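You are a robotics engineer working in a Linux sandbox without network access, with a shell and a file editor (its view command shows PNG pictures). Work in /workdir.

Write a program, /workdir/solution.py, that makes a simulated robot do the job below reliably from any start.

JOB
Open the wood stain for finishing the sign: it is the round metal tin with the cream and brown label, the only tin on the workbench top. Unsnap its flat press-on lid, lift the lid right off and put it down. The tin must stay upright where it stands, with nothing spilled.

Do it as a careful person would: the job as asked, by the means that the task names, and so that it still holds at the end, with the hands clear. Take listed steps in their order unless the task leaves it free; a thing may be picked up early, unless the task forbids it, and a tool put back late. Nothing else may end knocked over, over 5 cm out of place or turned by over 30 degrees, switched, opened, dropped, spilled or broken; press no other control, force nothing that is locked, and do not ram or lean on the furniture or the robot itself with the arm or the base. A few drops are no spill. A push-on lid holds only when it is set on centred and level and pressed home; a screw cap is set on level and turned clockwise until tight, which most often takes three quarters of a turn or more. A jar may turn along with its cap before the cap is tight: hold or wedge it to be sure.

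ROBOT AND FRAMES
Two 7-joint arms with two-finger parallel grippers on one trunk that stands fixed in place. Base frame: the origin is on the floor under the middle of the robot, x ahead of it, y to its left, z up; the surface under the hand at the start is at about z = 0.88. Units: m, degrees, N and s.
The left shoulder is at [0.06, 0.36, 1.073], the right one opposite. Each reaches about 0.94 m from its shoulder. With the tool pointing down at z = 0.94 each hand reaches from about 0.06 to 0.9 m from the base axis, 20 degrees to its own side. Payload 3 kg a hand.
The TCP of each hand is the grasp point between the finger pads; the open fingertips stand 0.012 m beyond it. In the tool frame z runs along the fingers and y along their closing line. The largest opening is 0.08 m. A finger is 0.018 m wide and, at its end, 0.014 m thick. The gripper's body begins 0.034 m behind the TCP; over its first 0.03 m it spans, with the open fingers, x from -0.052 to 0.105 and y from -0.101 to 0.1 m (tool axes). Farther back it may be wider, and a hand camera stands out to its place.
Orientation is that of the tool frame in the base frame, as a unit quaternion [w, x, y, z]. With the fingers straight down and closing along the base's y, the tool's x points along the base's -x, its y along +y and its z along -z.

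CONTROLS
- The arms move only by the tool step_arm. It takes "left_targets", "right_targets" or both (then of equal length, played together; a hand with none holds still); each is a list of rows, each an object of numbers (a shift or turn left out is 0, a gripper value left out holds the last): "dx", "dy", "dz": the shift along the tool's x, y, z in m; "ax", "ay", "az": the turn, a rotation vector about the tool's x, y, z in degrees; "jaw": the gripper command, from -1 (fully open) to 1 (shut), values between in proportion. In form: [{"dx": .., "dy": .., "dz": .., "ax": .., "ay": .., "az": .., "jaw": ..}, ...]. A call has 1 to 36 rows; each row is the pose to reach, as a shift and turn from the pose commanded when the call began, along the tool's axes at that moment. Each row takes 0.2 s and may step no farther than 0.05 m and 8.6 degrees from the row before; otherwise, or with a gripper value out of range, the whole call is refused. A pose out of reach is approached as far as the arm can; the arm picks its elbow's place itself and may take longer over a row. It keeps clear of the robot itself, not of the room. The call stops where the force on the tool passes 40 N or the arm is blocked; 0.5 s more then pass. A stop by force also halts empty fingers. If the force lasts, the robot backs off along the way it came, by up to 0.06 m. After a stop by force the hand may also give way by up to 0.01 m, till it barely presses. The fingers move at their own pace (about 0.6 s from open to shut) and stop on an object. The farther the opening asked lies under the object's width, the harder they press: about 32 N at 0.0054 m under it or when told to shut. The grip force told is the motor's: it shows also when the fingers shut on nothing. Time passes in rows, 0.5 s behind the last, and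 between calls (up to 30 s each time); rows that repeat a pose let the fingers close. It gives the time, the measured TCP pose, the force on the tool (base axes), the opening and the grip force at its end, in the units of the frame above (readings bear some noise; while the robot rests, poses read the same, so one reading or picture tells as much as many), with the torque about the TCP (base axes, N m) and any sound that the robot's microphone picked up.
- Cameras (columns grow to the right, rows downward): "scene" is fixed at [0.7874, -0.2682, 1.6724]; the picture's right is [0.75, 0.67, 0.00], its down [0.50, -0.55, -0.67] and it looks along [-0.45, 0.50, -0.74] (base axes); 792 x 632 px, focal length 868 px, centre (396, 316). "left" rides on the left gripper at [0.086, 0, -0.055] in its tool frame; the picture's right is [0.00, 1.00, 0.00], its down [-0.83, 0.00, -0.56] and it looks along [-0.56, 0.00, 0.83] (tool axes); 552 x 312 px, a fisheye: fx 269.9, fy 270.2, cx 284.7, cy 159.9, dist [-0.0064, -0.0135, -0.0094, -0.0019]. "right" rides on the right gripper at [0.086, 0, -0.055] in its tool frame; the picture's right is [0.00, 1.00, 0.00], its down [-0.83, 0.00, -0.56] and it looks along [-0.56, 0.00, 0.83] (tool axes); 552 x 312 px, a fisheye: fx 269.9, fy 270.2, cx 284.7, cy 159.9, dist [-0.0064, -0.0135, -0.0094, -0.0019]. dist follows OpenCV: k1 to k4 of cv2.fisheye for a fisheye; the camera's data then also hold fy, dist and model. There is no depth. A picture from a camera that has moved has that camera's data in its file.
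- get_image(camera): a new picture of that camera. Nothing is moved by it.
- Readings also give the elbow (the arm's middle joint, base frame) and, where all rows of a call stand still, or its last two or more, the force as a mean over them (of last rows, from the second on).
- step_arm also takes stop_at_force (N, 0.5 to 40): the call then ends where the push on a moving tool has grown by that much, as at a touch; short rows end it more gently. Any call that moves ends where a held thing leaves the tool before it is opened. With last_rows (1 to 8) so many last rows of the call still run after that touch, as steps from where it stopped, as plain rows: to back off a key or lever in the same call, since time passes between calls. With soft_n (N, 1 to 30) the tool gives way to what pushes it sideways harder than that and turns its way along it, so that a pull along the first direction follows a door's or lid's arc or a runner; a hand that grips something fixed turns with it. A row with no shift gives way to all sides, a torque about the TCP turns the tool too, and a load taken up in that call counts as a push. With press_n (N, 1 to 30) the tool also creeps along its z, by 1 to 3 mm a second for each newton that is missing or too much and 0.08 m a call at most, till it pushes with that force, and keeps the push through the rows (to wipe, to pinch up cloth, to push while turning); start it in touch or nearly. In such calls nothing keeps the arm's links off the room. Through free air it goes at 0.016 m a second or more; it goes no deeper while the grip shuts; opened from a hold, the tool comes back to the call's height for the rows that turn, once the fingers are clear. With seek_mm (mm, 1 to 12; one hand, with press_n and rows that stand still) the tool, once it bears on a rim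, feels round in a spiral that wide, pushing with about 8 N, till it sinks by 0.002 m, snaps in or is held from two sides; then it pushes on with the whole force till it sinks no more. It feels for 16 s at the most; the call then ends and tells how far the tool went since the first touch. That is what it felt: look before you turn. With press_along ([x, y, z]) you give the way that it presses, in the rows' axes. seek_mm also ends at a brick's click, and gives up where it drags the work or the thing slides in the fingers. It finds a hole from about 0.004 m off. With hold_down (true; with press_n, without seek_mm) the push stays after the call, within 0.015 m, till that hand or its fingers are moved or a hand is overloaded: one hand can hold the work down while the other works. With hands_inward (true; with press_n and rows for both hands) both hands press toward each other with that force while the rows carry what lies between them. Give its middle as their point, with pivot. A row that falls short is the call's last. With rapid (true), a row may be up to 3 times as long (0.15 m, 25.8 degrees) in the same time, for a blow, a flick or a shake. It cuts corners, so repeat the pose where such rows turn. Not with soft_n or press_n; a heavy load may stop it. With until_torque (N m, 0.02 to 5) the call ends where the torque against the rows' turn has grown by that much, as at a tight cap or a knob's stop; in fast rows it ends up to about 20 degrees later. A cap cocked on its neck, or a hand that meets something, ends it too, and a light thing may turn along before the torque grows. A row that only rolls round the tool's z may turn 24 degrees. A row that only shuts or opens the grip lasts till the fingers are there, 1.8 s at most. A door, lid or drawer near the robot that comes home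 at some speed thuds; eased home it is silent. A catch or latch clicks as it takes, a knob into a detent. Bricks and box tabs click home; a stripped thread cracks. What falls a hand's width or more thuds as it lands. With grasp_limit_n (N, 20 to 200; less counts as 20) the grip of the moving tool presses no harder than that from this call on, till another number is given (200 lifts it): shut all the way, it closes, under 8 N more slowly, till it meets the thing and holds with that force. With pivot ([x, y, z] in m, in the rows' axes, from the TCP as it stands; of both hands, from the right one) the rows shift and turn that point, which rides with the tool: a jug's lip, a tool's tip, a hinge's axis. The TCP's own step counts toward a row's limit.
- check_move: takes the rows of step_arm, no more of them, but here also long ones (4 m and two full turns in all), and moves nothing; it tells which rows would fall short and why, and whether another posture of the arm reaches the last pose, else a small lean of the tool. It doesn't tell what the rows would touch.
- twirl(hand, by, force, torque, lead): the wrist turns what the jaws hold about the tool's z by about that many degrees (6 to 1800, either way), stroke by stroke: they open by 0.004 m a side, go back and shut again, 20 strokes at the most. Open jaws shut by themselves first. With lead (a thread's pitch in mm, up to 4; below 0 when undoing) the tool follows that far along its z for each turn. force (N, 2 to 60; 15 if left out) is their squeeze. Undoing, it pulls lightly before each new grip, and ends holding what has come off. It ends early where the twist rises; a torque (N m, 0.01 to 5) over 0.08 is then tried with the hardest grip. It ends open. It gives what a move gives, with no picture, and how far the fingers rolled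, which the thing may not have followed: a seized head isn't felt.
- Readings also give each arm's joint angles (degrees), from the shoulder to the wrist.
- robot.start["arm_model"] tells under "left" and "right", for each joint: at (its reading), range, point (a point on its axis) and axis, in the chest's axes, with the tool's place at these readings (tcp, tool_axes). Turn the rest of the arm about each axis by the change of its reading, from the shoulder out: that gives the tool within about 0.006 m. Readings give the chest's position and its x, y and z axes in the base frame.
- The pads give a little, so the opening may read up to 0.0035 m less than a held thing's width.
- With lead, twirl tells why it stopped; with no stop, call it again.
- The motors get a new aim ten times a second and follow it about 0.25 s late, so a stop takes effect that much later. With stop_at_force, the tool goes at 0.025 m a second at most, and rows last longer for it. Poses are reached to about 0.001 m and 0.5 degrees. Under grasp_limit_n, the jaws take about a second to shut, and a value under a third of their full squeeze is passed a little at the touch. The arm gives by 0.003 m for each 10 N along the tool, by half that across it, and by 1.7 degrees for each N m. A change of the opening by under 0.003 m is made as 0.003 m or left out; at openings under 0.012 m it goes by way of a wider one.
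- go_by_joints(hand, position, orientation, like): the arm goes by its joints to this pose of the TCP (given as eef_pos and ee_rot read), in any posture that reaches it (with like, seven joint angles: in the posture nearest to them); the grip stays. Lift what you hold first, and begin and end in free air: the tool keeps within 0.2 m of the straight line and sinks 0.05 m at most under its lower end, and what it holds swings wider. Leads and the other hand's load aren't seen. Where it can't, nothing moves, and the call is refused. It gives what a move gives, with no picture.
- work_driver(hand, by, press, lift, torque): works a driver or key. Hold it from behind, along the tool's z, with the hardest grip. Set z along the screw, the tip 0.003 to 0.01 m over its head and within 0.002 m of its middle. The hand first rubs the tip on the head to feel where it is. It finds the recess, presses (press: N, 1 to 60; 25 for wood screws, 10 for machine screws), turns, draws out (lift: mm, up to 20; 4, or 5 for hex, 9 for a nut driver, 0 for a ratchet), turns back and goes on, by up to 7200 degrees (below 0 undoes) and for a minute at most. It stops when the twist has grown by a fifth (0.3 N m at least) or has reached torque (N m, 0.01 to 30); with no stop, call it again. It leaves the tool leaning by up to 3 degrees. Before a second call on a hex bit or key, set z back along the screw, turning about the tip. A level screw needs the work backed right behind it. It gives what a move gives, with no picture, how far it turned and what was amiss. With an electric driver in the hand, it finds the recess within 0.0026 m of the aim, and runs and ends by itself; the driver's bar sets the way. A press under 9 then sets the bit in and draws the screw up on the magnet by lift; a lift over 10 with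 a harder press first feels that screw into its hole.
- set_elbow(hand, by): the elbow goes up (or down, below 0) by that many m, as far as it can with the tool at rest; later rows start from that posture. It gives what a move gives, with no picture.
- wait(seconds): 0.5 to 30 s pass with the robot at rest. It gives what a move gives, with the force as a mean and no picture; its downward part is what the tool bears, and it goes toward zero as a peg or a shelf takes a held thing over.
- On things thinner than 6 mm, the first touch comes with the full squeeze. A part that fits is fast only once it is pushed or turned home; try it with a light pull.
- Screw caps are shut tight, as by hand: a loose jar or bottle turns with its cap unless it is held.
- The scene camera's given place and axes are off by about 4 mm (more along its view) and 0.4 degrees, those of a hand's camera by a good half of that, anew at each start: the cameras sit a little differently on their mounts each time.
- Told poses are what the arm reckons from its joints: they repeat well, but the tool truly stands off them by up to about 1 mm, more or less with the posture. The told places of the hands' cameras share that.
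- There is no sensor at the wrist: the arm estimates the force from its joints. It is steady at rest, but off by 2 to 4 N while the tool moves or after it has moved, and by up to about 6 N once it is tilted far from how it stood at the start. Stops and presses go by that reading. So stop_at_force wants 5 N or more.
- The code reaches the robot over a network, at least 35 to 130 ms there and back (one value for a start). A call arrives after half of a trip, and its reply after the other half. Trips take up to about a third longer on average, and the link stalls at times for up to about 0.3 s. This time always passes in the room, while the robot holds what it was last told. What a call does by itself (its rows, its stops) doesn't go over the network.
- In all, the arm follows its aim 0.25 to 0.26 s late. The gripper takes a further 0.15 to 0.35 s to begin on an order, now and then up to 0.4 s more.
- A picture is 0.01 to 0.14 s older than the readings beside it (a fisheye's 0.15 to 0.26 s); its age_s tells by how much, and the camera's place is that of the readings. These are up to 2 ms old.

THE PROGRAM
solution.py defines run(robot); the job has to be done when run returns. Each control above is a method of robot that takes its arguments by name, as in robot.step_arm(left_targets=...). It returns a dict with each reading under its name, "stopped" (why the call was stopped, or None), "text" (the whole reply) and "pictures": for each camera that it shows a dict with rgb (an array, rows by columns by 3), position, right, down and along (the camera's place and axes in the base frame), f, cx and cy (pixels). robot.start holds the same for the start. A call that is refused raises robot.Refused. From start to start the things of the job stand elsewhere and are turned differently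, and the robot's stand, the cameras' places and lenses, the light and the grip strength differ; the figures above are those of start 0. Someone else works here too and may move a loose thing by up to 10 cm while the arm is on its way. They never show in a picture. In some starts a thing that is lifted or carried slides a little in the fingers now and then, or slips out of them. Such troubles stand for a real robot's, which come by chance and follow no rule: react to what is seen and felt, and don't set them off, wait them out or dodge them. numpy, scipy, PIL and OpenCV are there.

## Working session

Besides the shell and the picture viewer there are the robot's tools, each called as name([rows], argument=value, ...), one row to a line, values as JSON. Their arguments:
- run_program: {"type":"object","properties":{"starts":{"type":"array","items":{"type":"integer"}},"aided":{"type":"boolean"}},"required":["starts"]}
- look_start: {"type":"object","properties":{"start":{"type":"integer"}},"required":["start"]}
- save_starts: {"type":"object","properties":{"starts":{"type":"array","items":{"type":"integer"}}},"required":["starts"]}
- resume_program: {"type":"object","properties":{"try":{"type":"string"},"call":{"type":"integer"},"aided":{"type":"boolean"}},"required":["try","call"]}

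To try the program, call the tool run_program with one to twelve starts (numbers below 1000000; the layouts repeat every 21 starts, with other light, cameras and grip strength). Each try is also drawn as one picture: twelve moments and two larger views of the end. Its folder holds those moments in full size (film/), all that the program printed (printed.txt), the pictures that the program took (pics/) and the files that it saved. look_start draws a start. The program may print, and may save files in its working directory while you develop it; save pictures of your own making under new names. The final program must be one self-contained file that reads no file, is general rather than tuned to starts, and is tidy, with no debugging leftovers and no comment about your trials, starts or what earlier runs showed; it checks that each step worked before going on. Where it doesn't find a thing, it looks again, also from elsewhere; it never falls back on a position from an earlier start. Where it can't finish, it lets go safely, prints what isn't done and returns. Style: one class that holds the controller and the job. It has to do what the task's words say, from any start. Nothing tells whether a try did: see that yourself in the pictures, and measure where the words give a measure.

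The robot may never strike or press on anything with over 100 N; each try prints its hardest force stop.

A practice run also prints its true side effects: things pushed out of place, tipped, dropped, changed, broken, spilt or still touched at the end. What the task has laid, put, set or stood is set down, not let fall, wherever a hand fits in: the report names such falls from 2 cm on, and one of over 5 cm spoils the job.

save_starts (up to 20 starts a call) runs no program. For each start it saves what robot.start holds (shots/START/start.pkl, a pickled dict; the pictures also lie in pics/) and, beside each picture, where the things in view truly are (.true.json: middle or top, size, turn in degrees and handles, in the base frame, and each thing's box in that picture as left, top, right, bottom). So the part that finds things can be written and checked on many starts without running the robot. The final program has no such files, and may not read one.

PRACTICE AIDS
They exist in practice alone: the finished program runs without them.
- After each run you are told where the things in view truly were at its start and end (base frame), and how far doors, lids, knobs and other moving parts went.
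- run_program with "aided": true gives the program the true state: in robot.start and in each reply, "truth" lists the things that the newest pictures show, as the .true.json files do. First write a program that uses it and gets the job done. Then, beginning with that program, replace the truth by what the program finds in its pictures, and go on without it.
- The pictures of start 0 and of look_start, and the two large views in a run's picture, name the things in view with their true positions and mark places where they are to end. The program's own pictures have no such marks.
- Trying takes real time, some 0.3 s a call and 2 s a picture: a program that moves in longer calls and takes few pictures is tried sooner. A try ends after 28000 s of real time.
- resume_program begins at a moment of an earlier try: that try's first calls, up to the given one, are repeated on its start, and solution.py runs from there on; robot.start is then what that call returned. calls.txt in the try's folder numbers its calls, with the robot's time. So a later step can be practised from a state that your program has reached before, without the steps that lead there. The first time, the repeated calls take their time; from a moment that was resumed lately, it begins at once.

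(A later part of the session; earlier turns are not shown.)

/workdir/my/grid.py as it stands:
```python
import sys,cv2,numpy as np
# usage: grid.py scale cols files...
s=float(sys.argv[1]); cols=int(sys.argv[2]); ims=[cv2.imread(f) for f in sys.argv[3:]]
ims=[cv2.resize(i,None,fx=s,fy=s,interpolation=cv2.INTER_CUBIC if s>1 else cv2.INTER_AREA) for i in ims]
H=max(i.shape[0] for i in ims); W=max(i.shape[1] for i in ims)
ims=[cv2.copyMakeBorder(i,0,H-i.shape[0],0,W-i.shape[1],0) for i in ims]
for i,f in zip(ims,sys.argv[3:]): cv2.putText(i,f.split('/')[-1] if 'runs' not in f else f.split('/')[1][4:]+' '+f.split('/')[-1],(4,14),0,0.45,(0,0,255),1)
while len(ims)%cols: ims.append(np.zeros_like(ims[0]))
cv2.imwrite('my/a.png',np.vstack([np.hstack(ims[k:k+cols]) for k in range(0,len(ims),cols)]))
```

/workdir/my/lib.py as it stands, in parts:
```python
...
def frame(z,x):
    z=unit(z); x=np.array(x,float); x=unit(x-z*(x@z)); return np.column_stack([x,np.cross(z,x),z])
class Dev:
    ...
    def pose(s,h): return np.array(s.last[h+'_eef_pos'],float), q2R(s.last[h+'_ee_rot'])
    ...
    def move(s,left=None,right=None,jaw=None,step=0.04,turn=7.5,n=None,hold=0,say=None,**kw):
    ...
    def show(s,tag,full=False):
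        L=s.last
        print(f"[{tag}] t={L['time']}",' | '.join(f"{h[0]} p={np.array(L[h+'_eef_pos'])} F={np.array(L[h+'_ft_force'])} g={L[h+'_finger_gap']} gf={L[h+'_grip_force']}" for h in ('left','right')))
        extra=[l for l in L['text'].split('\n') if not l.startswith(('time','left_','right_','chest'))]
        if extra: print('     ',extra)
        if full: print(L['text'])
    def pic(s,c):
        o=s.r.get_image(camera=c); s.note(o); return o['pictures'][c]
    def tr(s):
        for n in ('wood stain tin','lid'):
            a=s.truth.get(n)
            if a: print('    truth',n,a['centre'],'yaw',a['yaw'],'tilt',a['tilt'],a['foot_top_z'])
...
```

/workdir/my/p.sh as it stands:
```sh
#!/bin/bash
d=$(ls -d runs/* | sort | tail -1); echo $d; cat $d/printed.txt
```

run_program(starts=[0], aided=true)

```text
start 0: the program ran to its end; ended at 26 s after 19 calls; force stops 0; side effects: none; picture: runs/010_start0/film.png
truly, at the start (base frame, m): wood stain tin middle [0.541, 0.048, 0.938], turned -9.0 degrees; lid middle [0.541, 0.048, 0.999], turned -9.0 degrees; pencil middle [0.57, -0.15, 0.884], turned -78.0 degrees; index card middle [0.63, -0.39, 0.881], turned -86.0 degrees; double-sided sign middle [0.683, 0.401, 0.886], turned -88.0 degrees; rubber stamp middle [0.77, -0.39, 0.919], turned -90.0 degrees; paint brush middle [0.72, 0.039, 0.888], turned -95.0 degrees
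truly, at the end (base frame, m): wood stain tin middle [0.541, 0.059, 0.938], turned -10.0 degrees; lid middle [0.541, 0.059, 0.999], turned -11.0 degrees; pencil middle [0.57, -0.15, 0.884], turned -78.0 degrees; paint brush middle [0.72, 0.039, 0.888], turned -95.0 degrees; stirring rod middle [0.8, 0.039, 0.883], turned -85.0 degrees; double-sided sign middle [0.683, 0.401, 0.886], turned -88.0 degrees; paper cup middle [0.95, -0.021, 0.936], turned 0.0 degrees
2.1 -0.9] F=[-6.3 27.8 -0.1] g=0.0802 | r p=[0.5442 0.0042 1.0056] e=[  3.2 -11.8  -1.6] F=[ -0.6 -23.4   4.2] g=0.0802 |  
    truth wood stain tin [0.544, 0.048, 0.938] yaw -11.0 tilt 0 [0.88, 0.997]
    truth lid [0.544, 0.048, 0.999] yaw -11.0 tilt 0 [0.998, 1.001]
[1.008] l p=[0.5436 0.092  1.0072] e=[ 2.6 12.  -0.8] F=[-5.7 27.  -0.6] g=0.0802 | r p=[0.5441 0.0041 1.0059] e=[  3.1 -11.9  -2.1] F=[  0.6 -21.9   1.8] g=0.0802 |  
[1.009] l p=[0.5435 0.0921 1.0081] e=[ 2.5 12.1 -0.9] F=[-5.8 26.8  0.1] g=0.0802 | r p=[0.5441 0.004  1.0074] e=[  3.1 -12.   -1.6] F=[  0.7 -21.3   0.5] g=0.0802 |  
[1.010] l p=[0.5436 0.0921 1.0094] e=[ 2.6 12.1 -0.6] F=[-5.5 26.4  1.1] g=0.0802 | r p=[0.5442 0.0041 1.0079] e=[  3.2 -11.9  -2.1] F=[  0.8 -21.5   0.7] g=0.0802 |  
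[1.011] l p=[0.5411 0.0793 1.0111] e=[ 0.1 -0.7  0.1] F=[-4.5  1.6 -0.4] g=0.08 | r p=[0.5409 0.0156 1.011 ] e=[-0.1 -0.4  0. ] F=[-0.1 -0.9  0.2] g=0.08 |  
[1.012] l p=[0.5411 0.0795 1.0122] e=[ 0.1 -0.5  0.2] F=[-4.8  2.9 -0.5] g=0.08 | r p=[0.541  0.0156 1.012 ] e=[ 0.  -0.4  0. ] F=[-0.2 -0.8  0.5] g=0.08 |  
[1.013] l p=[0.541  0.0794 1.0133] e=[ 0.  -0.6  0.3] F=[-4.7  2.5 -0.2] g=0.08 | r p=[0.5409 0.0157 1.0128] e=[-0.1 -0.3 -0.2] F=[-0.4 -0.7  0.7] g=0.08 |  
[1.014] l p=[0.5411 0.0793 1.0141] e=[ 0.1 -0.7  0.1] F=[-5.   2.7 -0.3] g=0.08 | r p=[0.541  0.0155 1.014 ] e=[ 0.  -0.5  0. ] F=[-1.2  0.2  0.5] g=0.08 |  
[1.015] l p=[0.541  0.0795 1.0151] e=[ 0.  -0.5  0.1] F=[-4.2  2.2 -0.3] g=0.08 | r p=[0.5411 0.0159 1.0146] e=[ 0.1 -0.1 -0.4] F=[-1.   0.3  0.7] g=0.08 |  
[1.016] l p=[0.5411 0.0791 1.0162] e=[ 0.1 -0.9  0.2] F=[-4.2  1.8 -0.4] g=0.08 | r p=[0.541  0.0157 1.0159] e=[ 0.  -0.3 -0.1] F=[-0.8  0.7  0.8] g=0.08 |  
[1.017] l p=[0.541  0.0795 1.0172] e=[ 0.  -0.5  0.2] F=[-3.5  2.1 -0.1] g=0.08 | r p=[0.5408 0.0156 1.017 ] e=[-0.2 -0.4  0. ] F=[-0.8  0.   0.6] g=0.08 |  
[1.018] l p=[0.5409 0.0792 1.0183] e=[-0.1 -0.8  0.3] F=[-3.3  2.5 -1. ] g=0.08 | r p=[0.541  0.0155 1.0178] e=[ 0.  -0.5 -0.2] F=[-0.5 -0.3  0.6] g=0.08 |  
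[1.019] l p=[0.5407 0.0792 1.0193] e=[-0.3 -0.8  0.3] F=[-3.   2.  -0.7] g=0.08 | r p=[0.541  0.0154 1.0191] e=[ 0.  -0.6  0.1] F=[-0.2  0.   0.1] g=0.08 |  
[1.020] l p=[0.5408 0.0792 1.0204] e=[-0.2 -0.8  0.4] F=[-3.4  1.8 -1. ] g=0.08 | r p=[0.541  0.0156 1.02  ] e=[ 0.  -0.4  0. ] F=[-1.1  0.4  1. ] g=0.08 |  
    truth wood stain tin [0.541, 0.059, 0.938] yaw -10.0 tilt 0 [0.88, 0.997]
    truth lid [0.541, 0.059, 0.999] yaw -11.0 tilt 0 [0.998, 1.001]
```

```bash
cd /workdir; my/p.sh | head -12
```

```text
runs/010_start0
    truth wood stain tin [0.541, 0.048, 0.938] yaw -9.0 tilt 0 [0.88, 0.997]
    truth lid [0.541, 0.048, 0.999] yaw -9.0 tilt 0 [0.998, 1.001]
[free] l p=[0.5407 0.1103 1.007 ] e=[-0.3  0.3 -0.2] F=[-4.5  1.4 -0.7] g=0.08 | r p=[ 0.5403 -0.0142  1.0069] e=[-0.7 -0.2 -0.3] F=[-0.1  1.1  1.8] g=0.08 |  
[lid] l p=[0.5435 0.0921 1.0063] e=[ 2.5 12.1 -0.9] F=[-6.3 27.8 -0.1] g=0.0802 | r p=[0.5442 0.0042 1.0056] e=[  3.2 -11.8  -1.6] F=[ -0.6 -23.4   4.2] g=0.0802 |  
    truth wood stain tin [0.544, 0.048, 0.938] yaw -11.0 tilt 0 [0.88, 0.997]
    truth lid [0.544, 0.048, 0.999] yaw -11.0 tilt 0 [0.998, 1.001]
[1.008] l p=[0.5436 0.092  1.0072] e=[ 2.6 12.  -0.8] F=[-5.7 27.  -0.6] g=0.0802 | r p=[0.5441 0.0041 1.0059] e=[  3.1 -11.9  -2.1] F=[  0.6 -21.9   1.8] g=0.0802 |  
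[1.009] l p=[0.5435 0.0921 1.0081] e=[ 2.5 12.1 -0.9] F=[-5.8 26.8  0.1] g=0.0802 | r p=[0.5441 0.004  1.0074] e=[  3.1 -12.   -1.6] F=[  0.7 -21.3   0.5] g=0.0802 |  
[1.010] l p=[0.5436 0.0921 1.0094] e=[ 2.6 12.1 -0.6] F=[-5.5 26.4  1.1] g=0.0802 | r p=[0.5442 0.0041 1.0079] e=[  3.2 -11.9  -2.1] F=[  0.8 -21.5   0.7] g=0.0802 |  
[1.011] l p=[0.5411 0.0793 1.0111] e=[ 0.1 -0.7  0.1] F=[-4.5  1.6 -0.4] g=0.08 | r p=[0.5409 0.0156 1.011 ] e=[-0.1 -0.4  0. ] F=[-0.1 -0.9  0.2] g=0.08 |  
[1.012] l p=[0.5411 0.0795 1.0122] e=[ 0.1 -0.5  0.2] F=[-4.8  2.9 -0.5] g=0.08 | r p=[0.541  0.0156 1.012 ] e=[ 0.  -0.4  0. ] F=[-0.2 -0.8  0.5] g=0.08 |  
```

```bash
cd /workdir; cat >> my/lib.py <<'E'
def wedge(c,h,pitch,dist,z,yaw=0,flip=True):
    """inner upper fingertip corner at horizontal distance dist from c, height z"""
    s=1 if h=='left' else -1
    a=np.radians(pitch); b=np.radians(yaw)
    u=s*np.array([-np.sin(b),np.cos(b),0])
    zt=-u*np.cos(a)+np.array([0,0,-np.sin(a)])
    up=-u*np.sin(a)+np.array([0,0,np.cos(a)])
    tip=np.array([c[0],c[1],z])+u*dist
    return tip-0.012*zt-0.0085*up, frame(zt,-up if flip else up)
def corner(d,h,c,flip=True):
    p,R=d.pose(h); q=p+R@np.array([-0.0085 if flip else 0.0085,0,0.012])
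    return q
def wshow(d,c,tag,flip=True):
    t=f'[{tag}] '
    for h in ('left','right'):
        q=corner(d,h,c,flip); t+=f"{h[0]} x={(q[0]-c[0])*1000:.1f} r={abs(q[1]-c[1])*1000:.1f} z={q[2]*1000:.1f} F={d.last[h+'_ft_force']} | "
    t+=f"half={(corner(d,'left',c,flip)[1]-corner(d,'right',c,flip)[1])*500:.2f}"
    print(t,[l for l in d.last['text'].split('\n') if not l.startswith(('time','left','right','chest'))] or '')
E
cat > my/e9.py <<'E'
def run(robot):
    d=Dev(robot); d.tr()
    c=np.array(d.truth['lid']['centre'])
    P=55
    def both(dist,z,yaw=0,**kw): return d.move(left=wedge(c,'left',P,dist,z,yaw),right=wedge(c,'right',P,dist,z,yaw),**kw)
    both(0.13,1.12,jaw=1); d.show('a',True)
    both(0.07,1.02)
    both(0.056,1.0,hold=2); wshow(d,c,'free'); d.pic('left'); d.pic('right'); d.pic('scene')
    both(0.048,1.0,n=6,hold=2); wshow(d,c,'lid')
    for z in np.arange(0.9995,0.994,-0.0005):
        both(0.048,z,hold=2); wshow(d,c,f'{z:.4f}')
    d.pic('left'); d.pic('right'); d.tr()
    for r in np.arange(0.046,0.033,-0.002):
        o=both(r,z,hold=2); wshow(d,c,f'r={r:.4f}')
        if o['stopped']: break
    d.pic('left'); d.pic('right'); d.tr()
E
cat my/lib.py my/e9.py > solution.py
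```

```text
(no output)
```

run_program(starts=[0], aided=true)

```text
start 0: the program ran to its end; ended at 32 s after 30 calls; force stops 0; side effects: stain tin is still touched; stain tin/cap is still touched; picture: runs/011_start0/film.png
truly, at the start (base frame, m): wood stain tin middle [0.541, 0.048, 0.938], turned -9.0 degrees; lid middle [0.541, 0.048, 0.999], turned -9.0 degrees; pencil middle [0.57, -0.15, 0.884], turned -78.0 degrees; index card middle [0.63, -0.39, 0.881], turned -86.0 degrees; double-sided sign middle [0.683, 0.401, 0.886], turned -88.0 degrees; rubber stamp middle [0.77, -0.39, 0.919], turned -90.0 degrees; paint brush middle [0.72, 0.039, 0.888], turned -95.0 degrees
truly, at the end (base frame, m): wood stain tin middle [0.54, 0.048, 0.938], turned -11.0 degrees; lid middle [0.54, 0.048, 0.999], turned -12.0 degrees; pencil middle [0.57, -0.15, 0.884], turned -78.0 degrees; paint brush middle [0.72, 0.039, 0.888], turned -95.0 degrees; stirring rod middle [0.8, 0.039, 0.883], turned -85.0 degrees; double-sided sign middle [0.683, 0.401, 0.886], turned -88.0 degrees; paper cup middle [0.95, -0.021, 0.936], turned 0.0 degrees; glue bottle middle [0.98, 0.17, 0.967], turned -90.0 degrees; rubber stamp middle [0.77, -0.39, 0.919], turned -90.0 degrees
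=[-1.7, 8.4, 3.2] | r x=0.7 r=51.7 z=999.8 F=[1.2, -8.3, -0.2] | half=51.01 
[0.9995] l x=1.5 r=50.1 z=1001.9 F=[-0.4, 8.1, 4.2] | r x=0.7 r=51.7 z=999.8 F=[1.2, -8.2, -0.1] | half=50.86 
[0.9990] l x=1.5 r=50.1 z=1001.9 F=[-0.6, 8.3, 4.1] | r x=1.0 r=51.8 z=998.7 F=[0.8, -9.5, -0.2] | half=50.91 
[0.9985] l x=1.7 r=50.2 z=1002.0 F=[-2.6, 8.1, 6.7] | r x=0.8 r=51.4 z=998.7 F=[0.6, -8.8, -0.2] | half=50.81 
[0.9980] l x=1.7 r=50.2 z=1002.0 F=[-2.6, 7.9, 6.6] | r x=1.2 r=51.3 z=997.5 F=[0.4, -7.1, 0.3] | half=50.76 
[0.9975] l x=1.7 r=50.2 z=1001.9 F=[-1.7, 8.6, 8.2] | r x=0.7 r=51.3 z=997.5 F=[0.3, -5.5, 0.6] | half=50.75 
[0.9970] l x=1.7 r=50.2 z=1001.9 F=[-1.8, 8.5, 7.9] | r x=0.7 r=51.3 z=997.4 F=[0.3, -5.5, 0.6] | half=50.75 
[0.9965] l x=1.7 r=50.1 z=1001.9 F=[-2.3, 8.6, 10.1] | r x=0.4 r=51.3 z=997.4 F=[0.4, -5.4, 2.3] | half=50.70 
[0.9960] l x=1.7 r=50.1 z=1001.9 F=[-2.2, 8.4, 9.9] | r x=0.4 r=51.3 z=997.4 F=[0.4, -5.4, 2.4] | half=50.70 
[0.9955] l x=1.7 r=50.1 z=1001.8 F=[-2.5, 8.8, 12.0] | r x=1.2 r=51.1 z=997.5 F=[0.2, -6.6, 4.5] | half=50.59 
[0.9950] l x=1.7 r=50.1 z=1001.8 F=[-2.6, 8.6, 12.0] | r x=1.2 r=51.1 z=997.5 F=[0.2, -6.5, 4.5] | half=50.59 
[0.9945] l x=1.7 r=50.1 z=1001.8 F=[-3.1, 8.7, 14.0] | r x=1.1 r=51.1 z=997.4 F=[0.2, -5.4, 6.2] | half=50.63 
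[0.9940] l x=1.7 r=50.1 z=1001.8 F=[-3.1, 8.6, 14.1] | r x=1.1 r=51.1 z=997.4 F=[0.2, -5.4, 6.2] | half=50.63 
    truth wood stain tin [0.54, 0.048, 0.938] yaw -11.0 tilt 0 [0.88, 0.997]
    truth lid [0.54, 0.048, 0.999] yaw -11.0 tilt 0 [0.998, 1.001]
[r=0.0460] l x=1.7 r=50.1 z=1001.8 F=[-4.0, 12.1, 14.0] | r x=1.4 r=51.1 z=997.5 F=[0.0, -9.6, 6.4] | half=50.59 
[r=0.0440] l x=1.7 r=50.1 z=1001.7 F=[-4.6, 15.4, 13.9] | r x=1.7 r=51.2 z=997.3 F=[-0.8, -11.8, 6.6] | half=50.65 
[r=0.0420] l x=2.1 r=49.8 z=1001.7 F=[-6.6, 20.6, 14.0] | r x=2.6 r=51.1 z=997.4 F=[0.6, -16.8, 6.8] | half=50.46 
[r=0.0400] l x=2.6 r=49.7 z=1001.7 F=[-6.3, 25.2, 13.5] | r x=3.6 r=50.9 z=997.3 F=[-0.5, -21.9, 6.5] | half=50.31 
[r=0.0380] l x=2.8 r=49.9 z=1002.0 F=[-5.9, 29.3, 13.5] | r x=3.4 r=50.9 z=997.3 F=[-0.6, -25.3, 6.5] | half=50.37 
[r=0.0360] l x=3.1 r=49.0 z=1002.2 F=[-6.2, 30.9, 14.3] | r x=4.5 r=50.8 z=997.4 F=[0.3, -30.5, 6.4] | half=49.88 
[r=0.0340] l x=3.6 r=48.2 z=1002.9 F=[-7.4, 34.4, 16.2] | r x=4.9 r=50.8 z=997.4 F=[0.8, -33.7, 5.8] | half=49.49 
    truth wood stain tin [0.54, 0.048, 0.938] yaw -11.0 tilt 0 [0.88, 0.997]
    truth lid [0.54, 0.048, 0.999] yaw -12.0 tilt 0 [0.997, 1.001]
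```

```bash
cd /workdir; my/p.sh | head -50; ls runs/011*/pics/*.png
```

```text
runs/011_start0
    truth wood stain tin [0.541, 0.048, 0.938] yaw -9.0 tilt 0 [0.88, 0.997]
    truth lid [0.541, 0.048, 0.999] yaw -9.0 tilt 0 [0.998, 1.001]
[a] t=4.0 l p=[0.541  0.1917 1.1247] F=[-1.6  1.  -0.6] g=0.0 gf=24.8 | r p=[ 0.5402 -0.0959  1.1249] F=[ 0.1 -0.4  0.2] g=0.0 gf=24.6
      ["left joints allow a turn about the tool's z of: [110.0, -220.0]", "right joints allow a turn about the tool's z of: [210.0, -120.0]"]
time: 4.0
left_eef_pos: [0.541, 0.1917, 1.1247]
left_ee_rot: [0.213, 0.674, 0.674, -0.213]
left_ft_force: [-1.6, 1.0, -0.6]
left_ft_torque: [-0.11, -0.02, 0.24]
left_finger_gap: 0.0
left_grip_force: 24.8
left_joint angles: [23.2, -11.8, -13.4, 128.2, 36.5, 62.0, -97.3]
left_elbow: [0.0798, 0.372, 1.399]
right_eef_pos: [0.5402, -0.0959, 1.1249]
right_ee_rot: [-0.214, 0.674, -0.674, -0.211]
right_ft_force: [0.1, -0.4, 0.2]
right_ft_torque: [0.16, 0.0, 0.13]
right_finger_gap: 0.0
right_grip_force: 24.6
right_joint angles: [26.7, -7.9, -5.9, 125.2, 39.4, 55.6, -90.1]
right_elbow: [0.0979, -0.351, 1.3971]
left joints allow a turn about the tool's z of: [110.0, -220.0]
right joints allow a turn about the tool's z of: [210.0, -120.0]
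chest position: [0.0001, -0.0001, 1.0729]
chest axes: [[1.0, 0.0, 0.0001], [0.0, 1.0, 0.0], [-0.0001, 0.0, 1.0]]
[free] l x=-0.4 r=55.2 z=1000.4 F=[-1.8, 1.2, 0.7] | r x=-0.8 r=56.2 z=999.6 F=[0.2, 1.3, -0.2] | half=55.66 
[lid] l x=1.6 r=50.4 z=1001.9 F=[-1.7, 8.4, 3.2] | r x=0.7 r=51.7 z=999.8 F=[1.2, -8.3, -0.2] | half=51.01 
[0.9995] l x=1.5 r=50.1 z=1001.9 F=[-0.4, 8.1, 4.2] | r x=0.7 r=51.7 z=999.8 F=[1.2, -8.2, -0.1] | half=50.86 
[0.9990] l x=1.5 r=50.1 z=1001.9 F=[-0.6, 8.3, 4.1] | r x=1.0 r=51.8 z=998.7 F=[0.8, -9.5, -0.2] | half=50.91 
[0.9985] l x=1.7 r=50.2 z=1002.0 F=[-2.6, 8.1, 6.7] | r x=0.8 r=51.4 z=998.7 F=[0.6, -8.8, -0.2] | half=50.81 
[0.9980] l x=1.7 r=50.2 z=1002.0 F=[-2.6, 7.9, 6.6] | r x=1.2 r=51.3 z=997.5 F=[0.4, -7.1, 0.3] | half=50.76 
[0.9975] l x=1.7 r=50.2 z=1001.9 F=[-1.7, 8.6, 8.2] | r x=0.7 r=51.3 z=997.5 F=[0.3, -5.5, 0.6] | half=50.75 
[0.9970] l x=1.7 r=50.2 z=1001.9 F=[-1.8, 8.5, 7.9] | r x=0.7 r=51.3 z=997.4 F=[0.3, -5.5, 0.6] | half=50.75 
[0.9965] l x=1.7 r=50.1 z=1001.9 F=[-2.3, 8.6, 10.1] | r x=0.4 r=51.3 z=997.4 F=[0.4, -5.4, 2.3] | half=50.70 
[0.9960] l x=1.7 r=50.1 z=1001.9 F=[-2.2, 8.4, 9.9] | r x=0.4 r=51.3 z=997.4 F=[0.4, -5.4, 2.4] | half=50.70 
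[0.9955] l x=1.7 r=50.1 z=1001.8 F=[-2.5, 8.8, 12.0] | r x=1.2 r=51.1 z=997.5 F=[0.2, -6.6, 4.5] | half=50.59 
[0.9950] l x=1.7 r=50.1 z=1001.8 F=[-2.6, 8.6, 12.0] | r x=1.2 r=51.1 z=997.5 F=[0.2, -6.5, 4.5] | half=50.59 
[0.9945] l x=1.7 r=50.1 z=1001.8 F=[-3.1, 8.7, 14.0] | r x=1.1 r=51.1 z=997.4 F=[0.2, -5.4, 6.2] | half=50.63 
[0.9940] l x=1.7 r=50.1 z=1001.8 F=[-3.1, 8.6, 14.1] | r x=1.1 r=51.1 z=997.4 F=[0.2, -5.4, 6.2] | half=50.63 
    truth wood stain tin [0.54, 0.048, 0.938] yaw -11.0 tilt 0 [0.88, 0.997]
    truth lid [0.54, 0.048, 0.999] yaw -11.0 tilt 0 [0.998, 1.001]
[r=0.0460] l x=1.7 r=50.1 z=1001.8 F=[-4.0, 12.1, 14.0] | r x=1.4 r=51.1 z=997.5 F=[0.0, -9.6, 6.4] | half=50.59 
[r=0.0440] l x=1.7 r=50.1 z=1001.7 F=[-4.6, 15.4, 13.9] | r x=1.7 r=51.2 z=997.3 F=[-0.8, -11.8, 6.6] | half=50.65 
[r=0.0420] l x=2.1 r=49.8 z=1001.7 F=[-6.6, 20.6, 14.0] | r x=2.6 r=51.1 z=997.4 F=[0.6, -16.8, 6.8] | half=50.46 
[r=0.0400] l x=2.6 r=49.7 z=1001.7 F=[-6.3, 25.2, 13.5] | r x=3.6 r=50.9 z=997.3 F=[-0.5, -21.9, 6.5] | half=50.31 
[r=0.0380] l x=2.8 r=49.9 z=1002.0 F=[-5.9, 29.3, 13.5] | r x=3.4 r=50.9 z=997.3 F=[-0.6, -25.3, 6.5] | half=50.37 
[r=0.0360] l x=3.1 r=49.0 z=1002.2 F=[-6.2, 30.9, 14.3] | r x=4.5 r=50.8 z=997.4 F=[0.3, -30.5, 6.4] | half=49.88 
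[r=0.0340] l x=3.6 r=48.2 z=1002.9 F=[-7.4, 34.4, 16.2] | r x=4.9 r=50.8 z=997.4 F=[0.8, -33.7, 5.8] | half=49.49 
    truth wood stain tin [0.54, 0.048, 0.938] yaw -11.0 tilt 0 [0.88, 0.997]
runs/011_start0/pics/000_left.png
runs/011_start0/pics/000_right.png
runs/011_start0/pics/000_scene.png
runs/011_start0/pics/005_left.png
runs/011_start0/pics/006_right.png
runs/011_start0/pics/007_scene.png
runs/011_start0/pics/023_left.png
runs/011_start0/pics/024_right.png
runs/011_start0/pics/034_left.png
runs/011_start0/pics/035_right.png
```

```bash
cd /workdir; p=runs/011_start0/pics; python3 my/grid.py 1.7 2 $p/005_left.png $p/006_right.png $p/023_left.png $p/024_right.png $p/034_left.png $p/035_right.png
```

```text
(no output)
```

View /workdir/my/a.png

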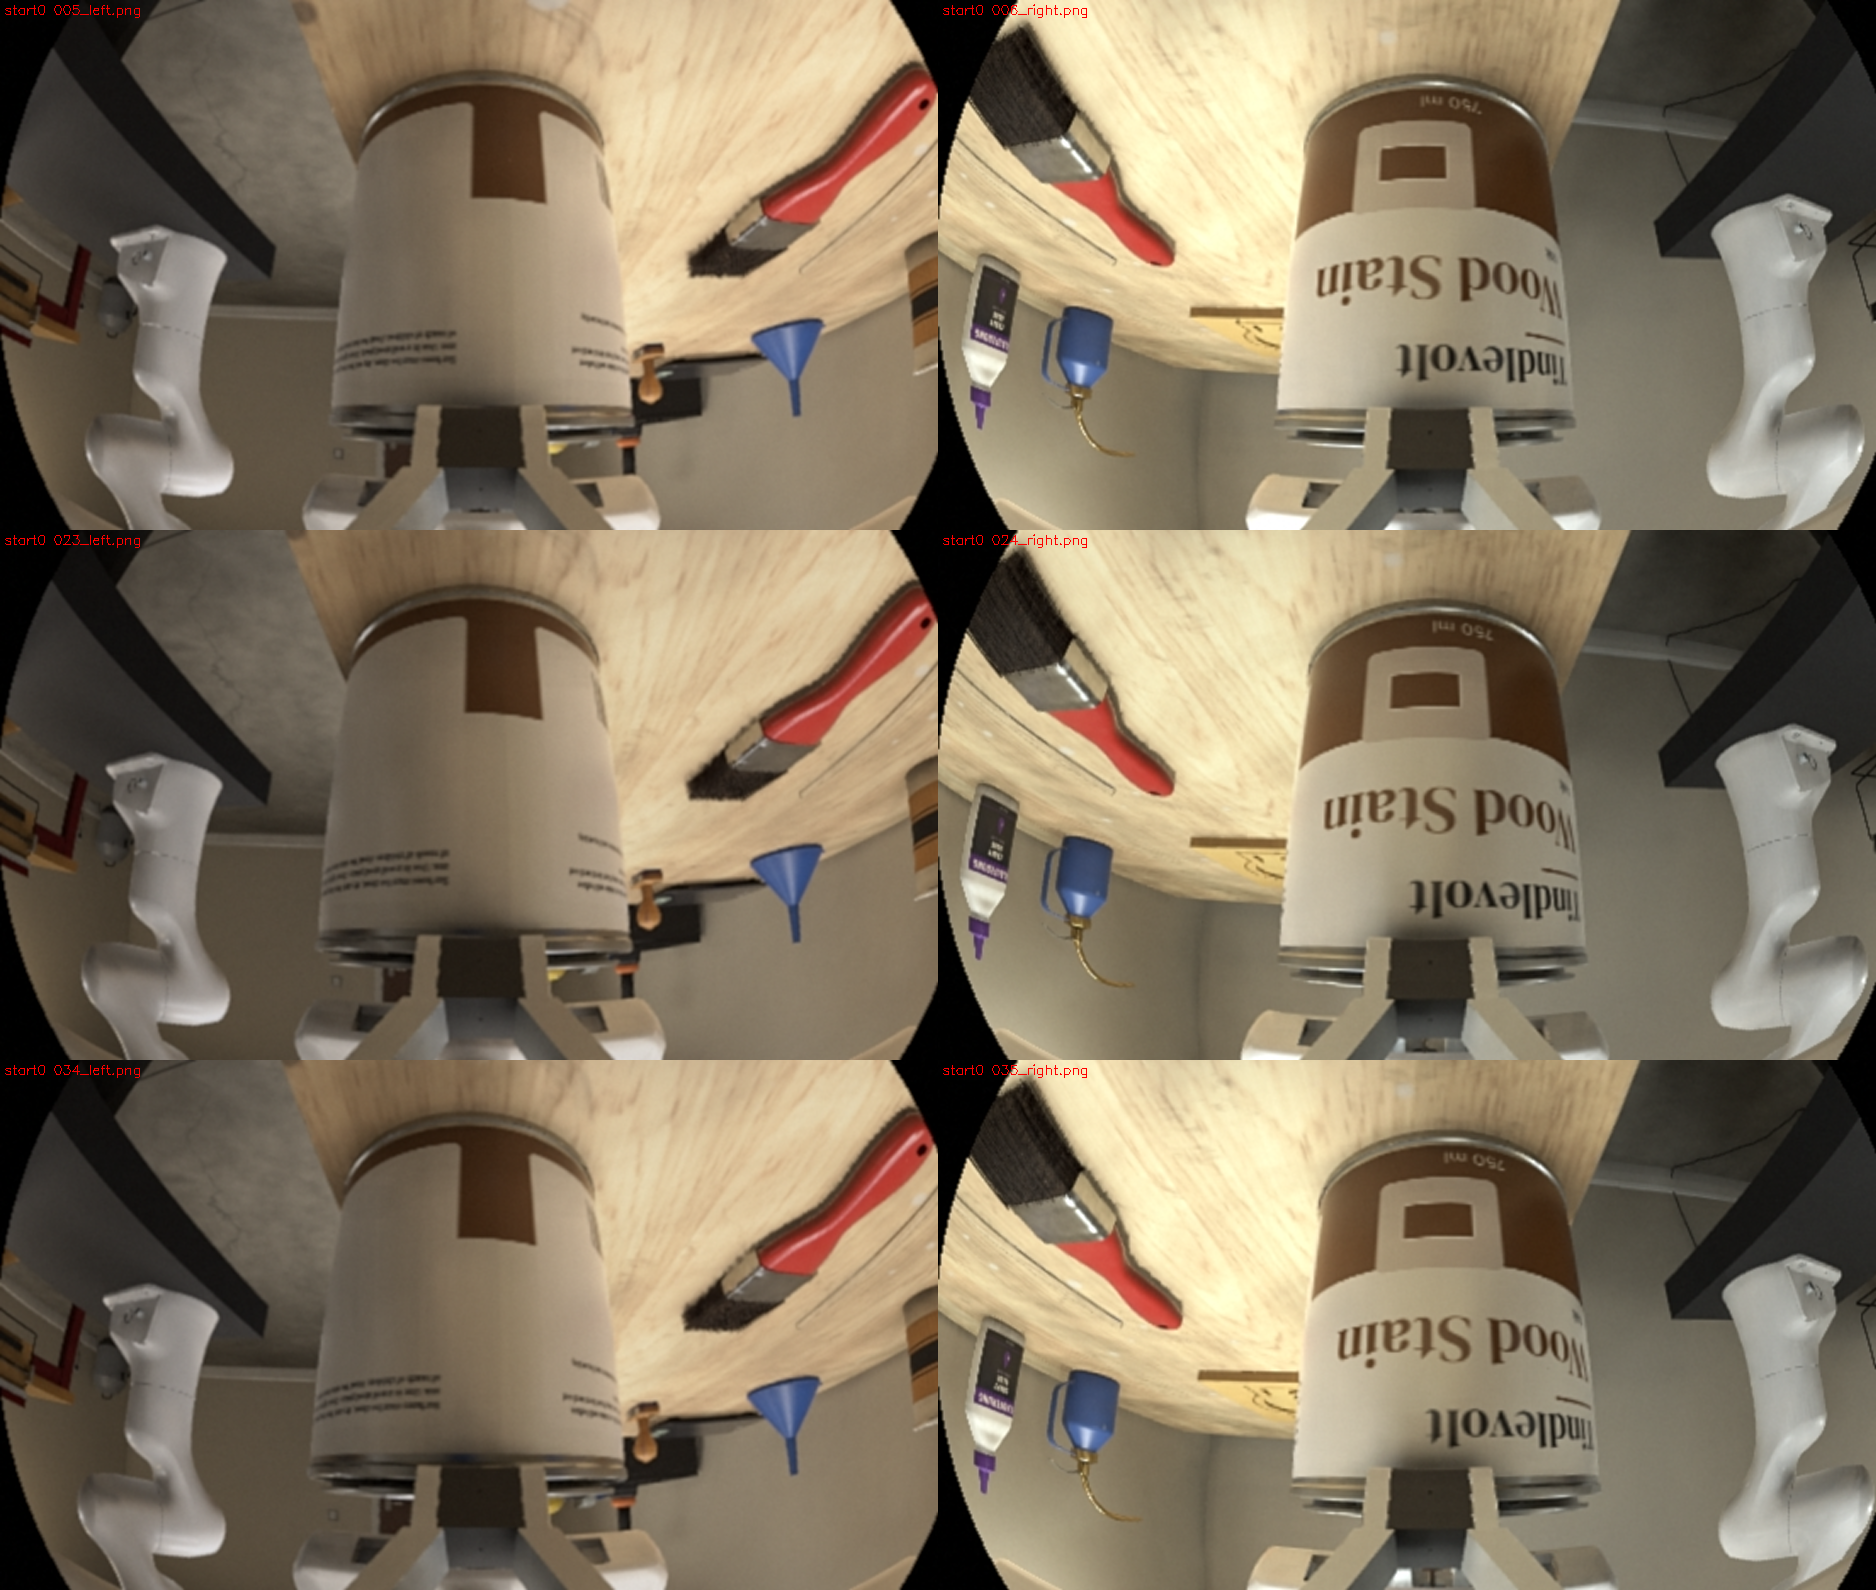

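```bash
cd /workdir; cat > my/e10.py <<'E'
def run(robot):
    d=Dev(robot); d.tr()
    for P in (50,60,70):
        c=np.array(d.truth['lid']['centre'])
        def both(dist,z,yaw=0,**kw): return d.move(left=wedge(c,'left',P,dist,z,yaw),right=wedge(c,'right',P,dist,z,yaw),**kw)
        if P==50: both(0.13,1.12,jaw=1); both(0.07,1.02)
        both(0.056,0.998,hold=2); wshow(d,c,f'free P={P}')
        both(0.049,0.998,n=6,hold=2); wshow(d,c,'lid')
        for z in (0.997,0.996):
            both(0.049,z,hold=2); wshow(d,c,f'{z:.4f}')
        for r in np.arange(0.046,0.033,-0.003):
            o=both(r,z,n=2,hold=2); wshow(d,c,f'r={r:.4f}')
            if o['stopped']: break
        d.pic('right'); d.tr()
        if o['stopped']: break
        for z in (0.997,0.998,0.999,1.0,1.001):
            o=both(r,z,hold=2); wshow(d,c,f'{z:.4f}')
        d.pic('right'); d.tr()
        both(0.06,z,n=6)
        d.pic('right'); d.tr()
E
cat my/lib.py my/e10.py > solution.py
```

```text
(no output)
```

run_program(starts=[0], aided=true)

```text
start 0: the program ran to its end; ended at 66 s after 56 calls; force stops 0; side effects: stain tin is still touched; stain tin/cap is still touched; picture: runs/012_start0/film.png
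truly, at the start (base frame, m): wood stain tin middle [0.541, 0.048, 0.938], turned -9.0 degrees; lid middle [0.541, 0.048, 0.999], turned -9.0 degrees; pencil middle [0.57, -0.15, 0.884], turned -78.0 degrees; index card middle [0.63, -0.39, 0.881], turned -86.0 degrees; double-sided sign middle [0.683, 0.401, 0.886], turned -88.0 degrees; rubber stamp middle [0.77, -0.39, 0.919], turned -90.0 degrees; paint brush middle [0.72, 0.039, 0.888], turned -95.0 degrees
truly, at the end (base frame, m): wood stain tin middle [0.539, 0.07, 0.939], turned -13.0 degrees; lid middle [0.539, 0.06, 1.0], turned -10.0 degrees; pencil middle [0.57, -0.15, 0.884], turned -78.0 degrees; paint brush middle [0.72, 0.039, 0.888], turned -95.0 degrees; stirring rod middle [0.8, 0.039, 0.883], turned -85.0 degrees; double-sided sign middle [0.683, 0.401, 0.886], turned -88.0 degrees; index card middle [0.63, -0.39, 0.881], turned -86.0 degrees; paper cup middle [0.95, -0.021, 0.936], turned 0.0 degrees; rubber stamp middle [0.77, -0.39, 0.919], turned -90.0 degrees; glue bottle middle [0.98, 0.17, 0.967], turned -90.0 degrees
=44.8 z=1002.4 F=[-1.6, 26.5, 3.3] | r x=2.3 r=43.5 z=1000.7 F=[-0.1, -22.6, 2.4] | half=44.13 
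[1.0010] l x=2.7 r=44.6 z=1002.5 F=[-1.1, 26.2, 1.8] | r x=2.3 r=43.6 z=1001.0 F=[-0.1, -23.4, 0.1] | half=44.12 
    truth wood stain tin [0.541, 0.048, 0.938] yaw -11.0 tilt 0 [0.88, 0.997]
    truth lid [0.542, 0.045, 1.016] yaw -11.0 tilt 2 [1.013, 1.02]
    truth wood stain tin [0.541, 0.047, 0.938] yaw -10.0 tilt 0 [0.88, 0.997]
    truth lid [0.539, 0.042, 0.999] yaw -12.0 tilt 0 [0.997, 1.0]
[free P=70] l x=0.4 r=55.7 z=998.1 F=[-0.9, 3.0, 1.9] | r x=-0.1 r=56.6 z=998.4 F=[0.7, 0.5, -2.2] | half=56.17 
[lid] l x=0.9 r=51.7 z=999.1 F=[-1.9, 9.1, 3.1] | r x=0.6 r=51.5 z=998.2 F=[0.0, -6.5, -1.4] | half=51.64 
[0.9970] l x=0.9 r=51.8 z=999.1 F=[-1.8, 9.5, 3.0] | r x=-0.0 r=51.3 z=996.7 F=[0.9, -7.3, -0.2] | half=51.59 
[0.9960] l x=0.5 r=49.5 z=999.5 F=[-1.4, 4.6, 6.4] | r x=-0.7 r=49.6 z=996.0 F=[1.7, 0.4, -1.0] | half=49.56 
[r=0.0460] l x=0.9 r=48.6 z=999.7 F=[-2.1, 9.1, 6.8] | r x=0.5 r=48.7 z=996.2 F=[0.3, -6.6, -0.5] | half=48.67 
[r=0.0430] l x=1.3 r=46.4 z=1000.5 F=[-2.1, 12.4, 9.3] | r x=0.5 r=48.4 z=996.7 F=[1.7, -12.6, -0.2] | half=47.43 
[r=0.0400] l x=2.1 r=44.9 z=1001.8 F=[-2.2, 15.2, 11.1] | r x=1.7 r=46.7 z=997.4 F=[0.8, -16.7, -0.2] | half=45.79 
[r=0.0370] l x=2.1 r=43.6 z=1002.5 F=[-1.5, 19.4, 12.0] | r x=2.6 r=45.7 z=997.6 F=[-0.5, -20.4, 0.6] | half=44.65 
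[r=0.0340] l x=2.3 r=42.4 z=1003.1 F=[-0.1, 21.3, 12.3] | r x=3.4 r=44.7 z=998.8 F=[1.8, -24.5, 3.3] | half=43.55 
    truth wood stain tin [0.542, 0.048, 0.94] yaw -9.0 tilt 2 [0.88, 1.0]
    truth lid [0.541, 0.046, 1.002] yaw -9.0 tilt 6 [0.994, 1.01]
[0.9970] l x=-0.4 r=34.2 z=997.0 F=[0.0, 1.3, 0.4] | r x=-0.5 r=34.1 z=997.6 F=[1.6, -0.2, 1.1] | half=34.16 
[0.9980] l x=-0.4 r=34.3 z=998.2 F=[0.0, 1.8, -0.2] | r x=-0.4 r=34.4 z=998.3 F=[1.5, -0.5, -1.3] | half=34.37 
[0.9990] l x=-0.3 r=34.4 z=999.2 F=[-0.3, 1.5, 0.3] | r x=-0.3 r=34.5 z=999.7 F=[1.5, 0.5, -1.5] | half=34.47 
[1.0000] l x=-0.5 r=34.2 z=1000.1 F=[-0.4, 0.7, 0.4] | r x=-0.4 r=34.5 z=999.6 F=[1.5, 0.5, -1.5] | half=34.37 
[1.0010] l x=-0.3 r=34.3 z=1001.1 F=[-0.9, 0.9, 0.8] | r x=-0.6 r=34.2 z=1000.5 F=[1.4, 0.6, -1.1] | half=34.27 
    truth wood stain tin [0.541, 0.058, 0.938] yaw -10.0 tilt 0 [0.88, 0.997]
    truth lid [0.542, 0.051, 1.004] yaw -7.0 tilt 18 [0.983, 1.024]
    truth wood stain tin [0.539, 0.07, 0.938] yaw -13.0 tilt 0 [0.88, 0.997]
    truth lid [0.539, 0.06, 1.0] yaw -10.0 tilt 3 [0.994, 1.005]
```

```bash
cd /workdir; my/p.sh | head -50
```

```text
runs/012_start0
    truth wood stain tin [0.541, 0.048, 0.938] yaw -9.0 tilt 0 [0.88, 0.997]
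    truth lid [0.541, 0.048, 0.999] yaw -9.0 tilt 0 [0.998, 1.001]
[free P=50] l x=-0.4 r=55.4 z=998.2 F=[-0.9, 2.2, 1.3] | r x=-0.4 r=56.0 z=998.5 F=[1.4, 2.3, 0.4] | half=55.66 
[lid] l x=0.6 r=51.7 z=998.7 F=[-0.9, 8.2, 2.0] | r x=0.5 r=52.0 z=997.7 F=[0.8, -5.3, -0.4] | half=51.82 
[0.9970] l x=0.6 r=51.4 z=998.0 F=[-1.2, 9.6, 1.9] | r x=1.3 r=51.6 z=997.2 F=[1.3, -6.9, 0.6] | half=51.47 
[0.9960] l x=0.7 r=51.4 z=997.6 F=[-1.0, 9.7, 2.8] | r x=1.2 r=51.7 z=997.2 F=[1.3, -5.8, 1.4] | half=51.52 
[r=0.0460] l x=0.9 r=51.3 z=997.7 F=[-1.6, 14.1, 3.6] | r x=1.4 r=51.5 z=997.3 F=[1.3, -11.5, 1.4] | half=51.38 
[r=0.0430] l x=2.3 r=48.2 z=1000.2 F=[-3.1, 13.2, 9.0] | r x=2.2 r=49.3 z=999.4 F=[2.5, -13.7, 7.5] | half=48.73 ['heard: pop']
[r=0.0400] l x=2.6 r=47.1 z=1001.2 F=[-2.8, 17.3, 10.5] | r x=2.2 r=47.6 z=1000.9 F=[1.0, -15.0, 9.0] | half=47.33 
[r=0.0370] l x=2.9 r=46.2 z=1002.0 F=[-3.0, 22.2, 11.7] | r x=3.0 r=46.3 z=1001.6 F=[0.3, -19.4, 10.7] | half=46.24 
[r=0.0340] l x=3.1 r=45.7 z=1002.4 F=[-5.2, 26.7, 13.0] | r x=3.1 r=45.3 z=1002.3 F=[-1.6, -24.0, 12.3] | half=45.50 
    truth wood stain tin [0.541, 0.048, 0.938] yaw -10.0 tilt 0 [0.88, 0.997]
    truth lid [0.542, 0.048, 1.012] yaw -11.0 tilt 0 [1.01, 1.014]
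[0.9970] l x=3.4 r=45.1 z=1003.0 F=[-4.6, 25.6, 11.5] | r x=3.1 r=45.3 z=1002.3 F=[0.4, -23.5, 9.1] | half=45.21 
[0.9980] l x=3.5 r=44.6 z=1003.3 F=[-2.9, 24.1, 10.8] | r x=3.2 r=44.9 z=1002.7 F=[1.1, -22.4, 7.9] | half=44.76 
[0.9990] l x=3.6 r=43.5 z=1003.9 F=[-1.7, 23.1, 9.6] | r x=3.3 r=44.7 z=1002.6 F=[1.1, -22.0, 8.0] | half=44.11 
[1.0000] l x=3.6 r=43.0 z=1004.3 F=[-1.5, 20.8, 8.9] | r x=3.4 r=43.9 z=1003.2 F=[0.8, -19.9, 6.6] | half=43.46 
[1.0010] l x=3.5 r=42.2 z=1005.3 F=[-1.2, 18.1, 8.1] | r x=3.4 r=43.3 z=1004.0 F=[2.8, -18.1, 6.1] | half=42.76 
    truth wood stain tin [0.541, 0.048, 0.938] yaw -10.0 tilt 0 [0.88, 0.997]
    truth lid [0.542, 0.046, 1.018] yaw -11.0 tilt 1 [1.015, 1.021]
    truth wood stain tin [0.54, 0.048, 0.938] yaw -11.0 tilt 0 [0.88, 0.997]
    truth lid [0.539, 0.045, 0.999] yaw -11.0 tilt 0 [0.997, 1.0]
[free P=60] l x=-0.3 r=55.8 z=998.4 F=[0.0, 2.2, 0.6] | r x=0.4 r=55.6 z=998.5 F=[1.4, 1.5, -0.5] | half=55.73 
[lid] l x=1.4 r=51.4 z=999.4 F=[-1.0, 7.0, 3.0] | r x=0.5 r=51.9 z=998.1 F=[0.5, -5.7, -0.3] | half=51.69 
[0.9970] l x=0.5 r=50.3 z=999.6 F=[-0.6, 6.0, 5.8] | r x=-0.4 r=48.9 z=997.2 F=[0.0, -2.2, 0.6] | half=49.63 
[0.9960] l x=0.7 r=50.3 z=999.7 F=[-2.5, 5.7, 7.2] | r x=-0.4 r=49.0 z=997.1 F=[0.6, -1.9, 2.4] | half=49.67 
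[r=0.0460] l x=1.1 r=49.1 z=1000.5 F=[-1.4, 8.8, 8.9] | r x=-0.1 r=48.4 z=997.5 F=[-0.8, -6.9, 3.6] | half=48.78 
[r=0.0430] l x=1.5 r=47.0 z=1001.6 F=[-1.1, 11.8, 9.7] | r x=0.6 r=46.7 z=998.7 F=[-0.8, -9.9, 6.4] | half=46.88 
[r=0.0400] l x=2.0 r=45.7 z=1002.2 F=[-1.9, 14.7, 11.1] | r x=1.1 r=45.4 z=999.2 F=[-1.7, -13.5, 7.3] | half=45.54 
[r=0.0370] l x=2.1 r=45.5 z=1002.3 F=[-4.5, 21.2, 11.7] | r x=1.5 r=43.5 z=1000.4 F=[-0.9, -15.6, 7.9] | half=44.49 
[r=0.0340] l x=2.6 r=44.9 z=1002.3 F=[-4.0, 27.1, 11.8] | r x=2.0 r=43.5 z=1000.6 F=[-3.5, -23.6, 8.5] | half=44.19 
    truth wood stain tin [0.541, 0.048, 0.938] yaw -11.0 tilt 0 [0.88, 0.997]
    truth lid [0.542, 0.045, 1.016] yaw -11.0 tilt 2 [1.013, 1.02]
[0.9970] l x=2.7 r=44.8 z=1002.3 F=[-5.0, 28.2, 9.9] | r x=2.3 r=43.7 z=1000.5 F=[-3.6, -23.5, 8.6] | half=44.24 
[0.9980] l x=2.7 r=44.7 z=1002.3 F=[-2.3, 26.4, 7.2] | r x=2.4 r=43.6 z=1000.6 F=[-3.0, -24.8, 6.6] | half=44.18 
[0.9990] l x=2.7 r=44.7 z=1002.4 F=[-2.2, 26.5, 5.6] | r x=2.4 r=43.5 z=1000.6 F=[-0.3, -22.7, 4.2] | half=44.13 
[1.0000] l x=2.7 r=44.8 z=1002.4 F=[-1.6, 26.5, 3.3] | r x=2.3 r=43.5 z=1000.7 F=[-0.1, -22.6, 2.4] | half=44.13 
[1.0010] l x=2.7 r=44.6 z=1002.5 F=[-1.1, 26.2, 1.8] | r x=2.3 r=43.6 z=1001.0 F=[-0.1, -23.4, 0.1] | half=44.12 
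    truth wood stain tin [0.541, 0.048, 0.938] yaw -11.0 tilt 0 [0.88, 0.997]
    truth lid [0.542, 0.045, 1.016] yaw -11.0 tilt 2 [1.013, 1.02]
    truth wood stain tin [0.541, 0.047, 0.938] yaw -10.0 tilt 0 [0.88, 0.997]
    truth lid [0.539, 0.042, 0.999] yaw -12.0 tilt 0 [0.997, 1.0]
[free P=70] l x=0.4 r=55.7 z=998.1 F=[-0.9, 3.0, 1.9] | r x=-0.1 r=56.6 z=998.4 F=[0.7, 0.5, -2.2] | half=56.17 
[lid] l x=0.9 r=51.7 z=999.1 F=[-1.9, 9.1, 3.1] | r x=0.6 r=51.5 z=998.2 F=[0.0, -6.5, -1.4] | half=51.64 
[0.9970] l x=0.9 r=51.8 z=999.1 F=[-1.8, 9.5, 3.0] | r x=-0.0 r=51.3 z=996.7 F=[0.9, -7.3, -0.2] | half=51.59 
[0.9960] l x=0.5 r=49.5 z=999.5 F=[-1.4, 4.6, 6.4] | r x=-0.7 r=49.6 z=996.0 F=[1.7, 0.4, -1.0] | half=49.56 
[r=0.0460] l x=0.9 r=48.6 z=999.7 F=[-2.1, 9.1, 6.8] | r x=0.5 r=48.7 z=996.2 F=[0.3, -6.6, -0.5] | half=48.67 
[r=0.0430] l x=1.3 r=46.4 z=1000.5 F=[-2.1, 12.4, 9.3] | r x=0.5 r=48.4 z=996.7 F=[1.7, -12.6, -0.2] | half=47.43 
[r=0.0400] l x=2.1 r=44.9 z=1001.8 F=[-2.2, 15.2, 11.1] | r x=1.7 r=46.7 z=997.4 F=[0.8, -16.7, -0.2] | half=45.79 
```

```bash
cd /workdir; cat > my/e11.py <<'E'
def run(robot):
    d=Dev(robot); d.tr()
    P=50; FL=False; GAP=0.03
    c=np.array(d.truth['lid']['centre'])
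    def both(dist,z,yaw=0,**kw): return d.move(left=wedge(c,'left',P,dist,z,yaw,FL),right=wedge(c,'right',P,dist,z,yaw,FL),**kw)
    both(0.13,1.12,jaw=1-GAP/0.04); both(0.07,1.02); d.pic('left')
    c=np.array(d.truth['lid']['centre'])
    r0=np.sqrt(0.0515**2-(GAP/2)**2)
    both(r0+0.005,0.998,hold=2); wshow(d,c,f'free P={P}',FL); d.pic('left'); d.pic('scene')
    both(r0-0.0025,0.998,n=6,hold=2); wshow(d,c,'lid',FL)
    z=0.9965
    both(r0-0.0025,z,hold=2); wshow(d,c,f'{z:.4f}',FL)
    for r in np.arange(r0-0.004,r0-0.0175,-0.0015):
        o=both(r,z,hold=2); wshow(d,c,f'r={r:.4f}',FL)
        if o['stopped'] or 'pop' in o['text']: break
    d.pic('left'); d.tr()
    if 'pop' not in o['text']: return
    both(r0-0.007,1.004,n=4,hold=1); wshow(d,c,'ease',FL)
    both(r0-0.007,1.04,n=8,hold=1); wshow(d,c,'up',FL); d.pic('left'); d.pic('scene'); d.tr()
E
cat my/lib.py my/e11.py > solution.py
```

```text
(no output)
```

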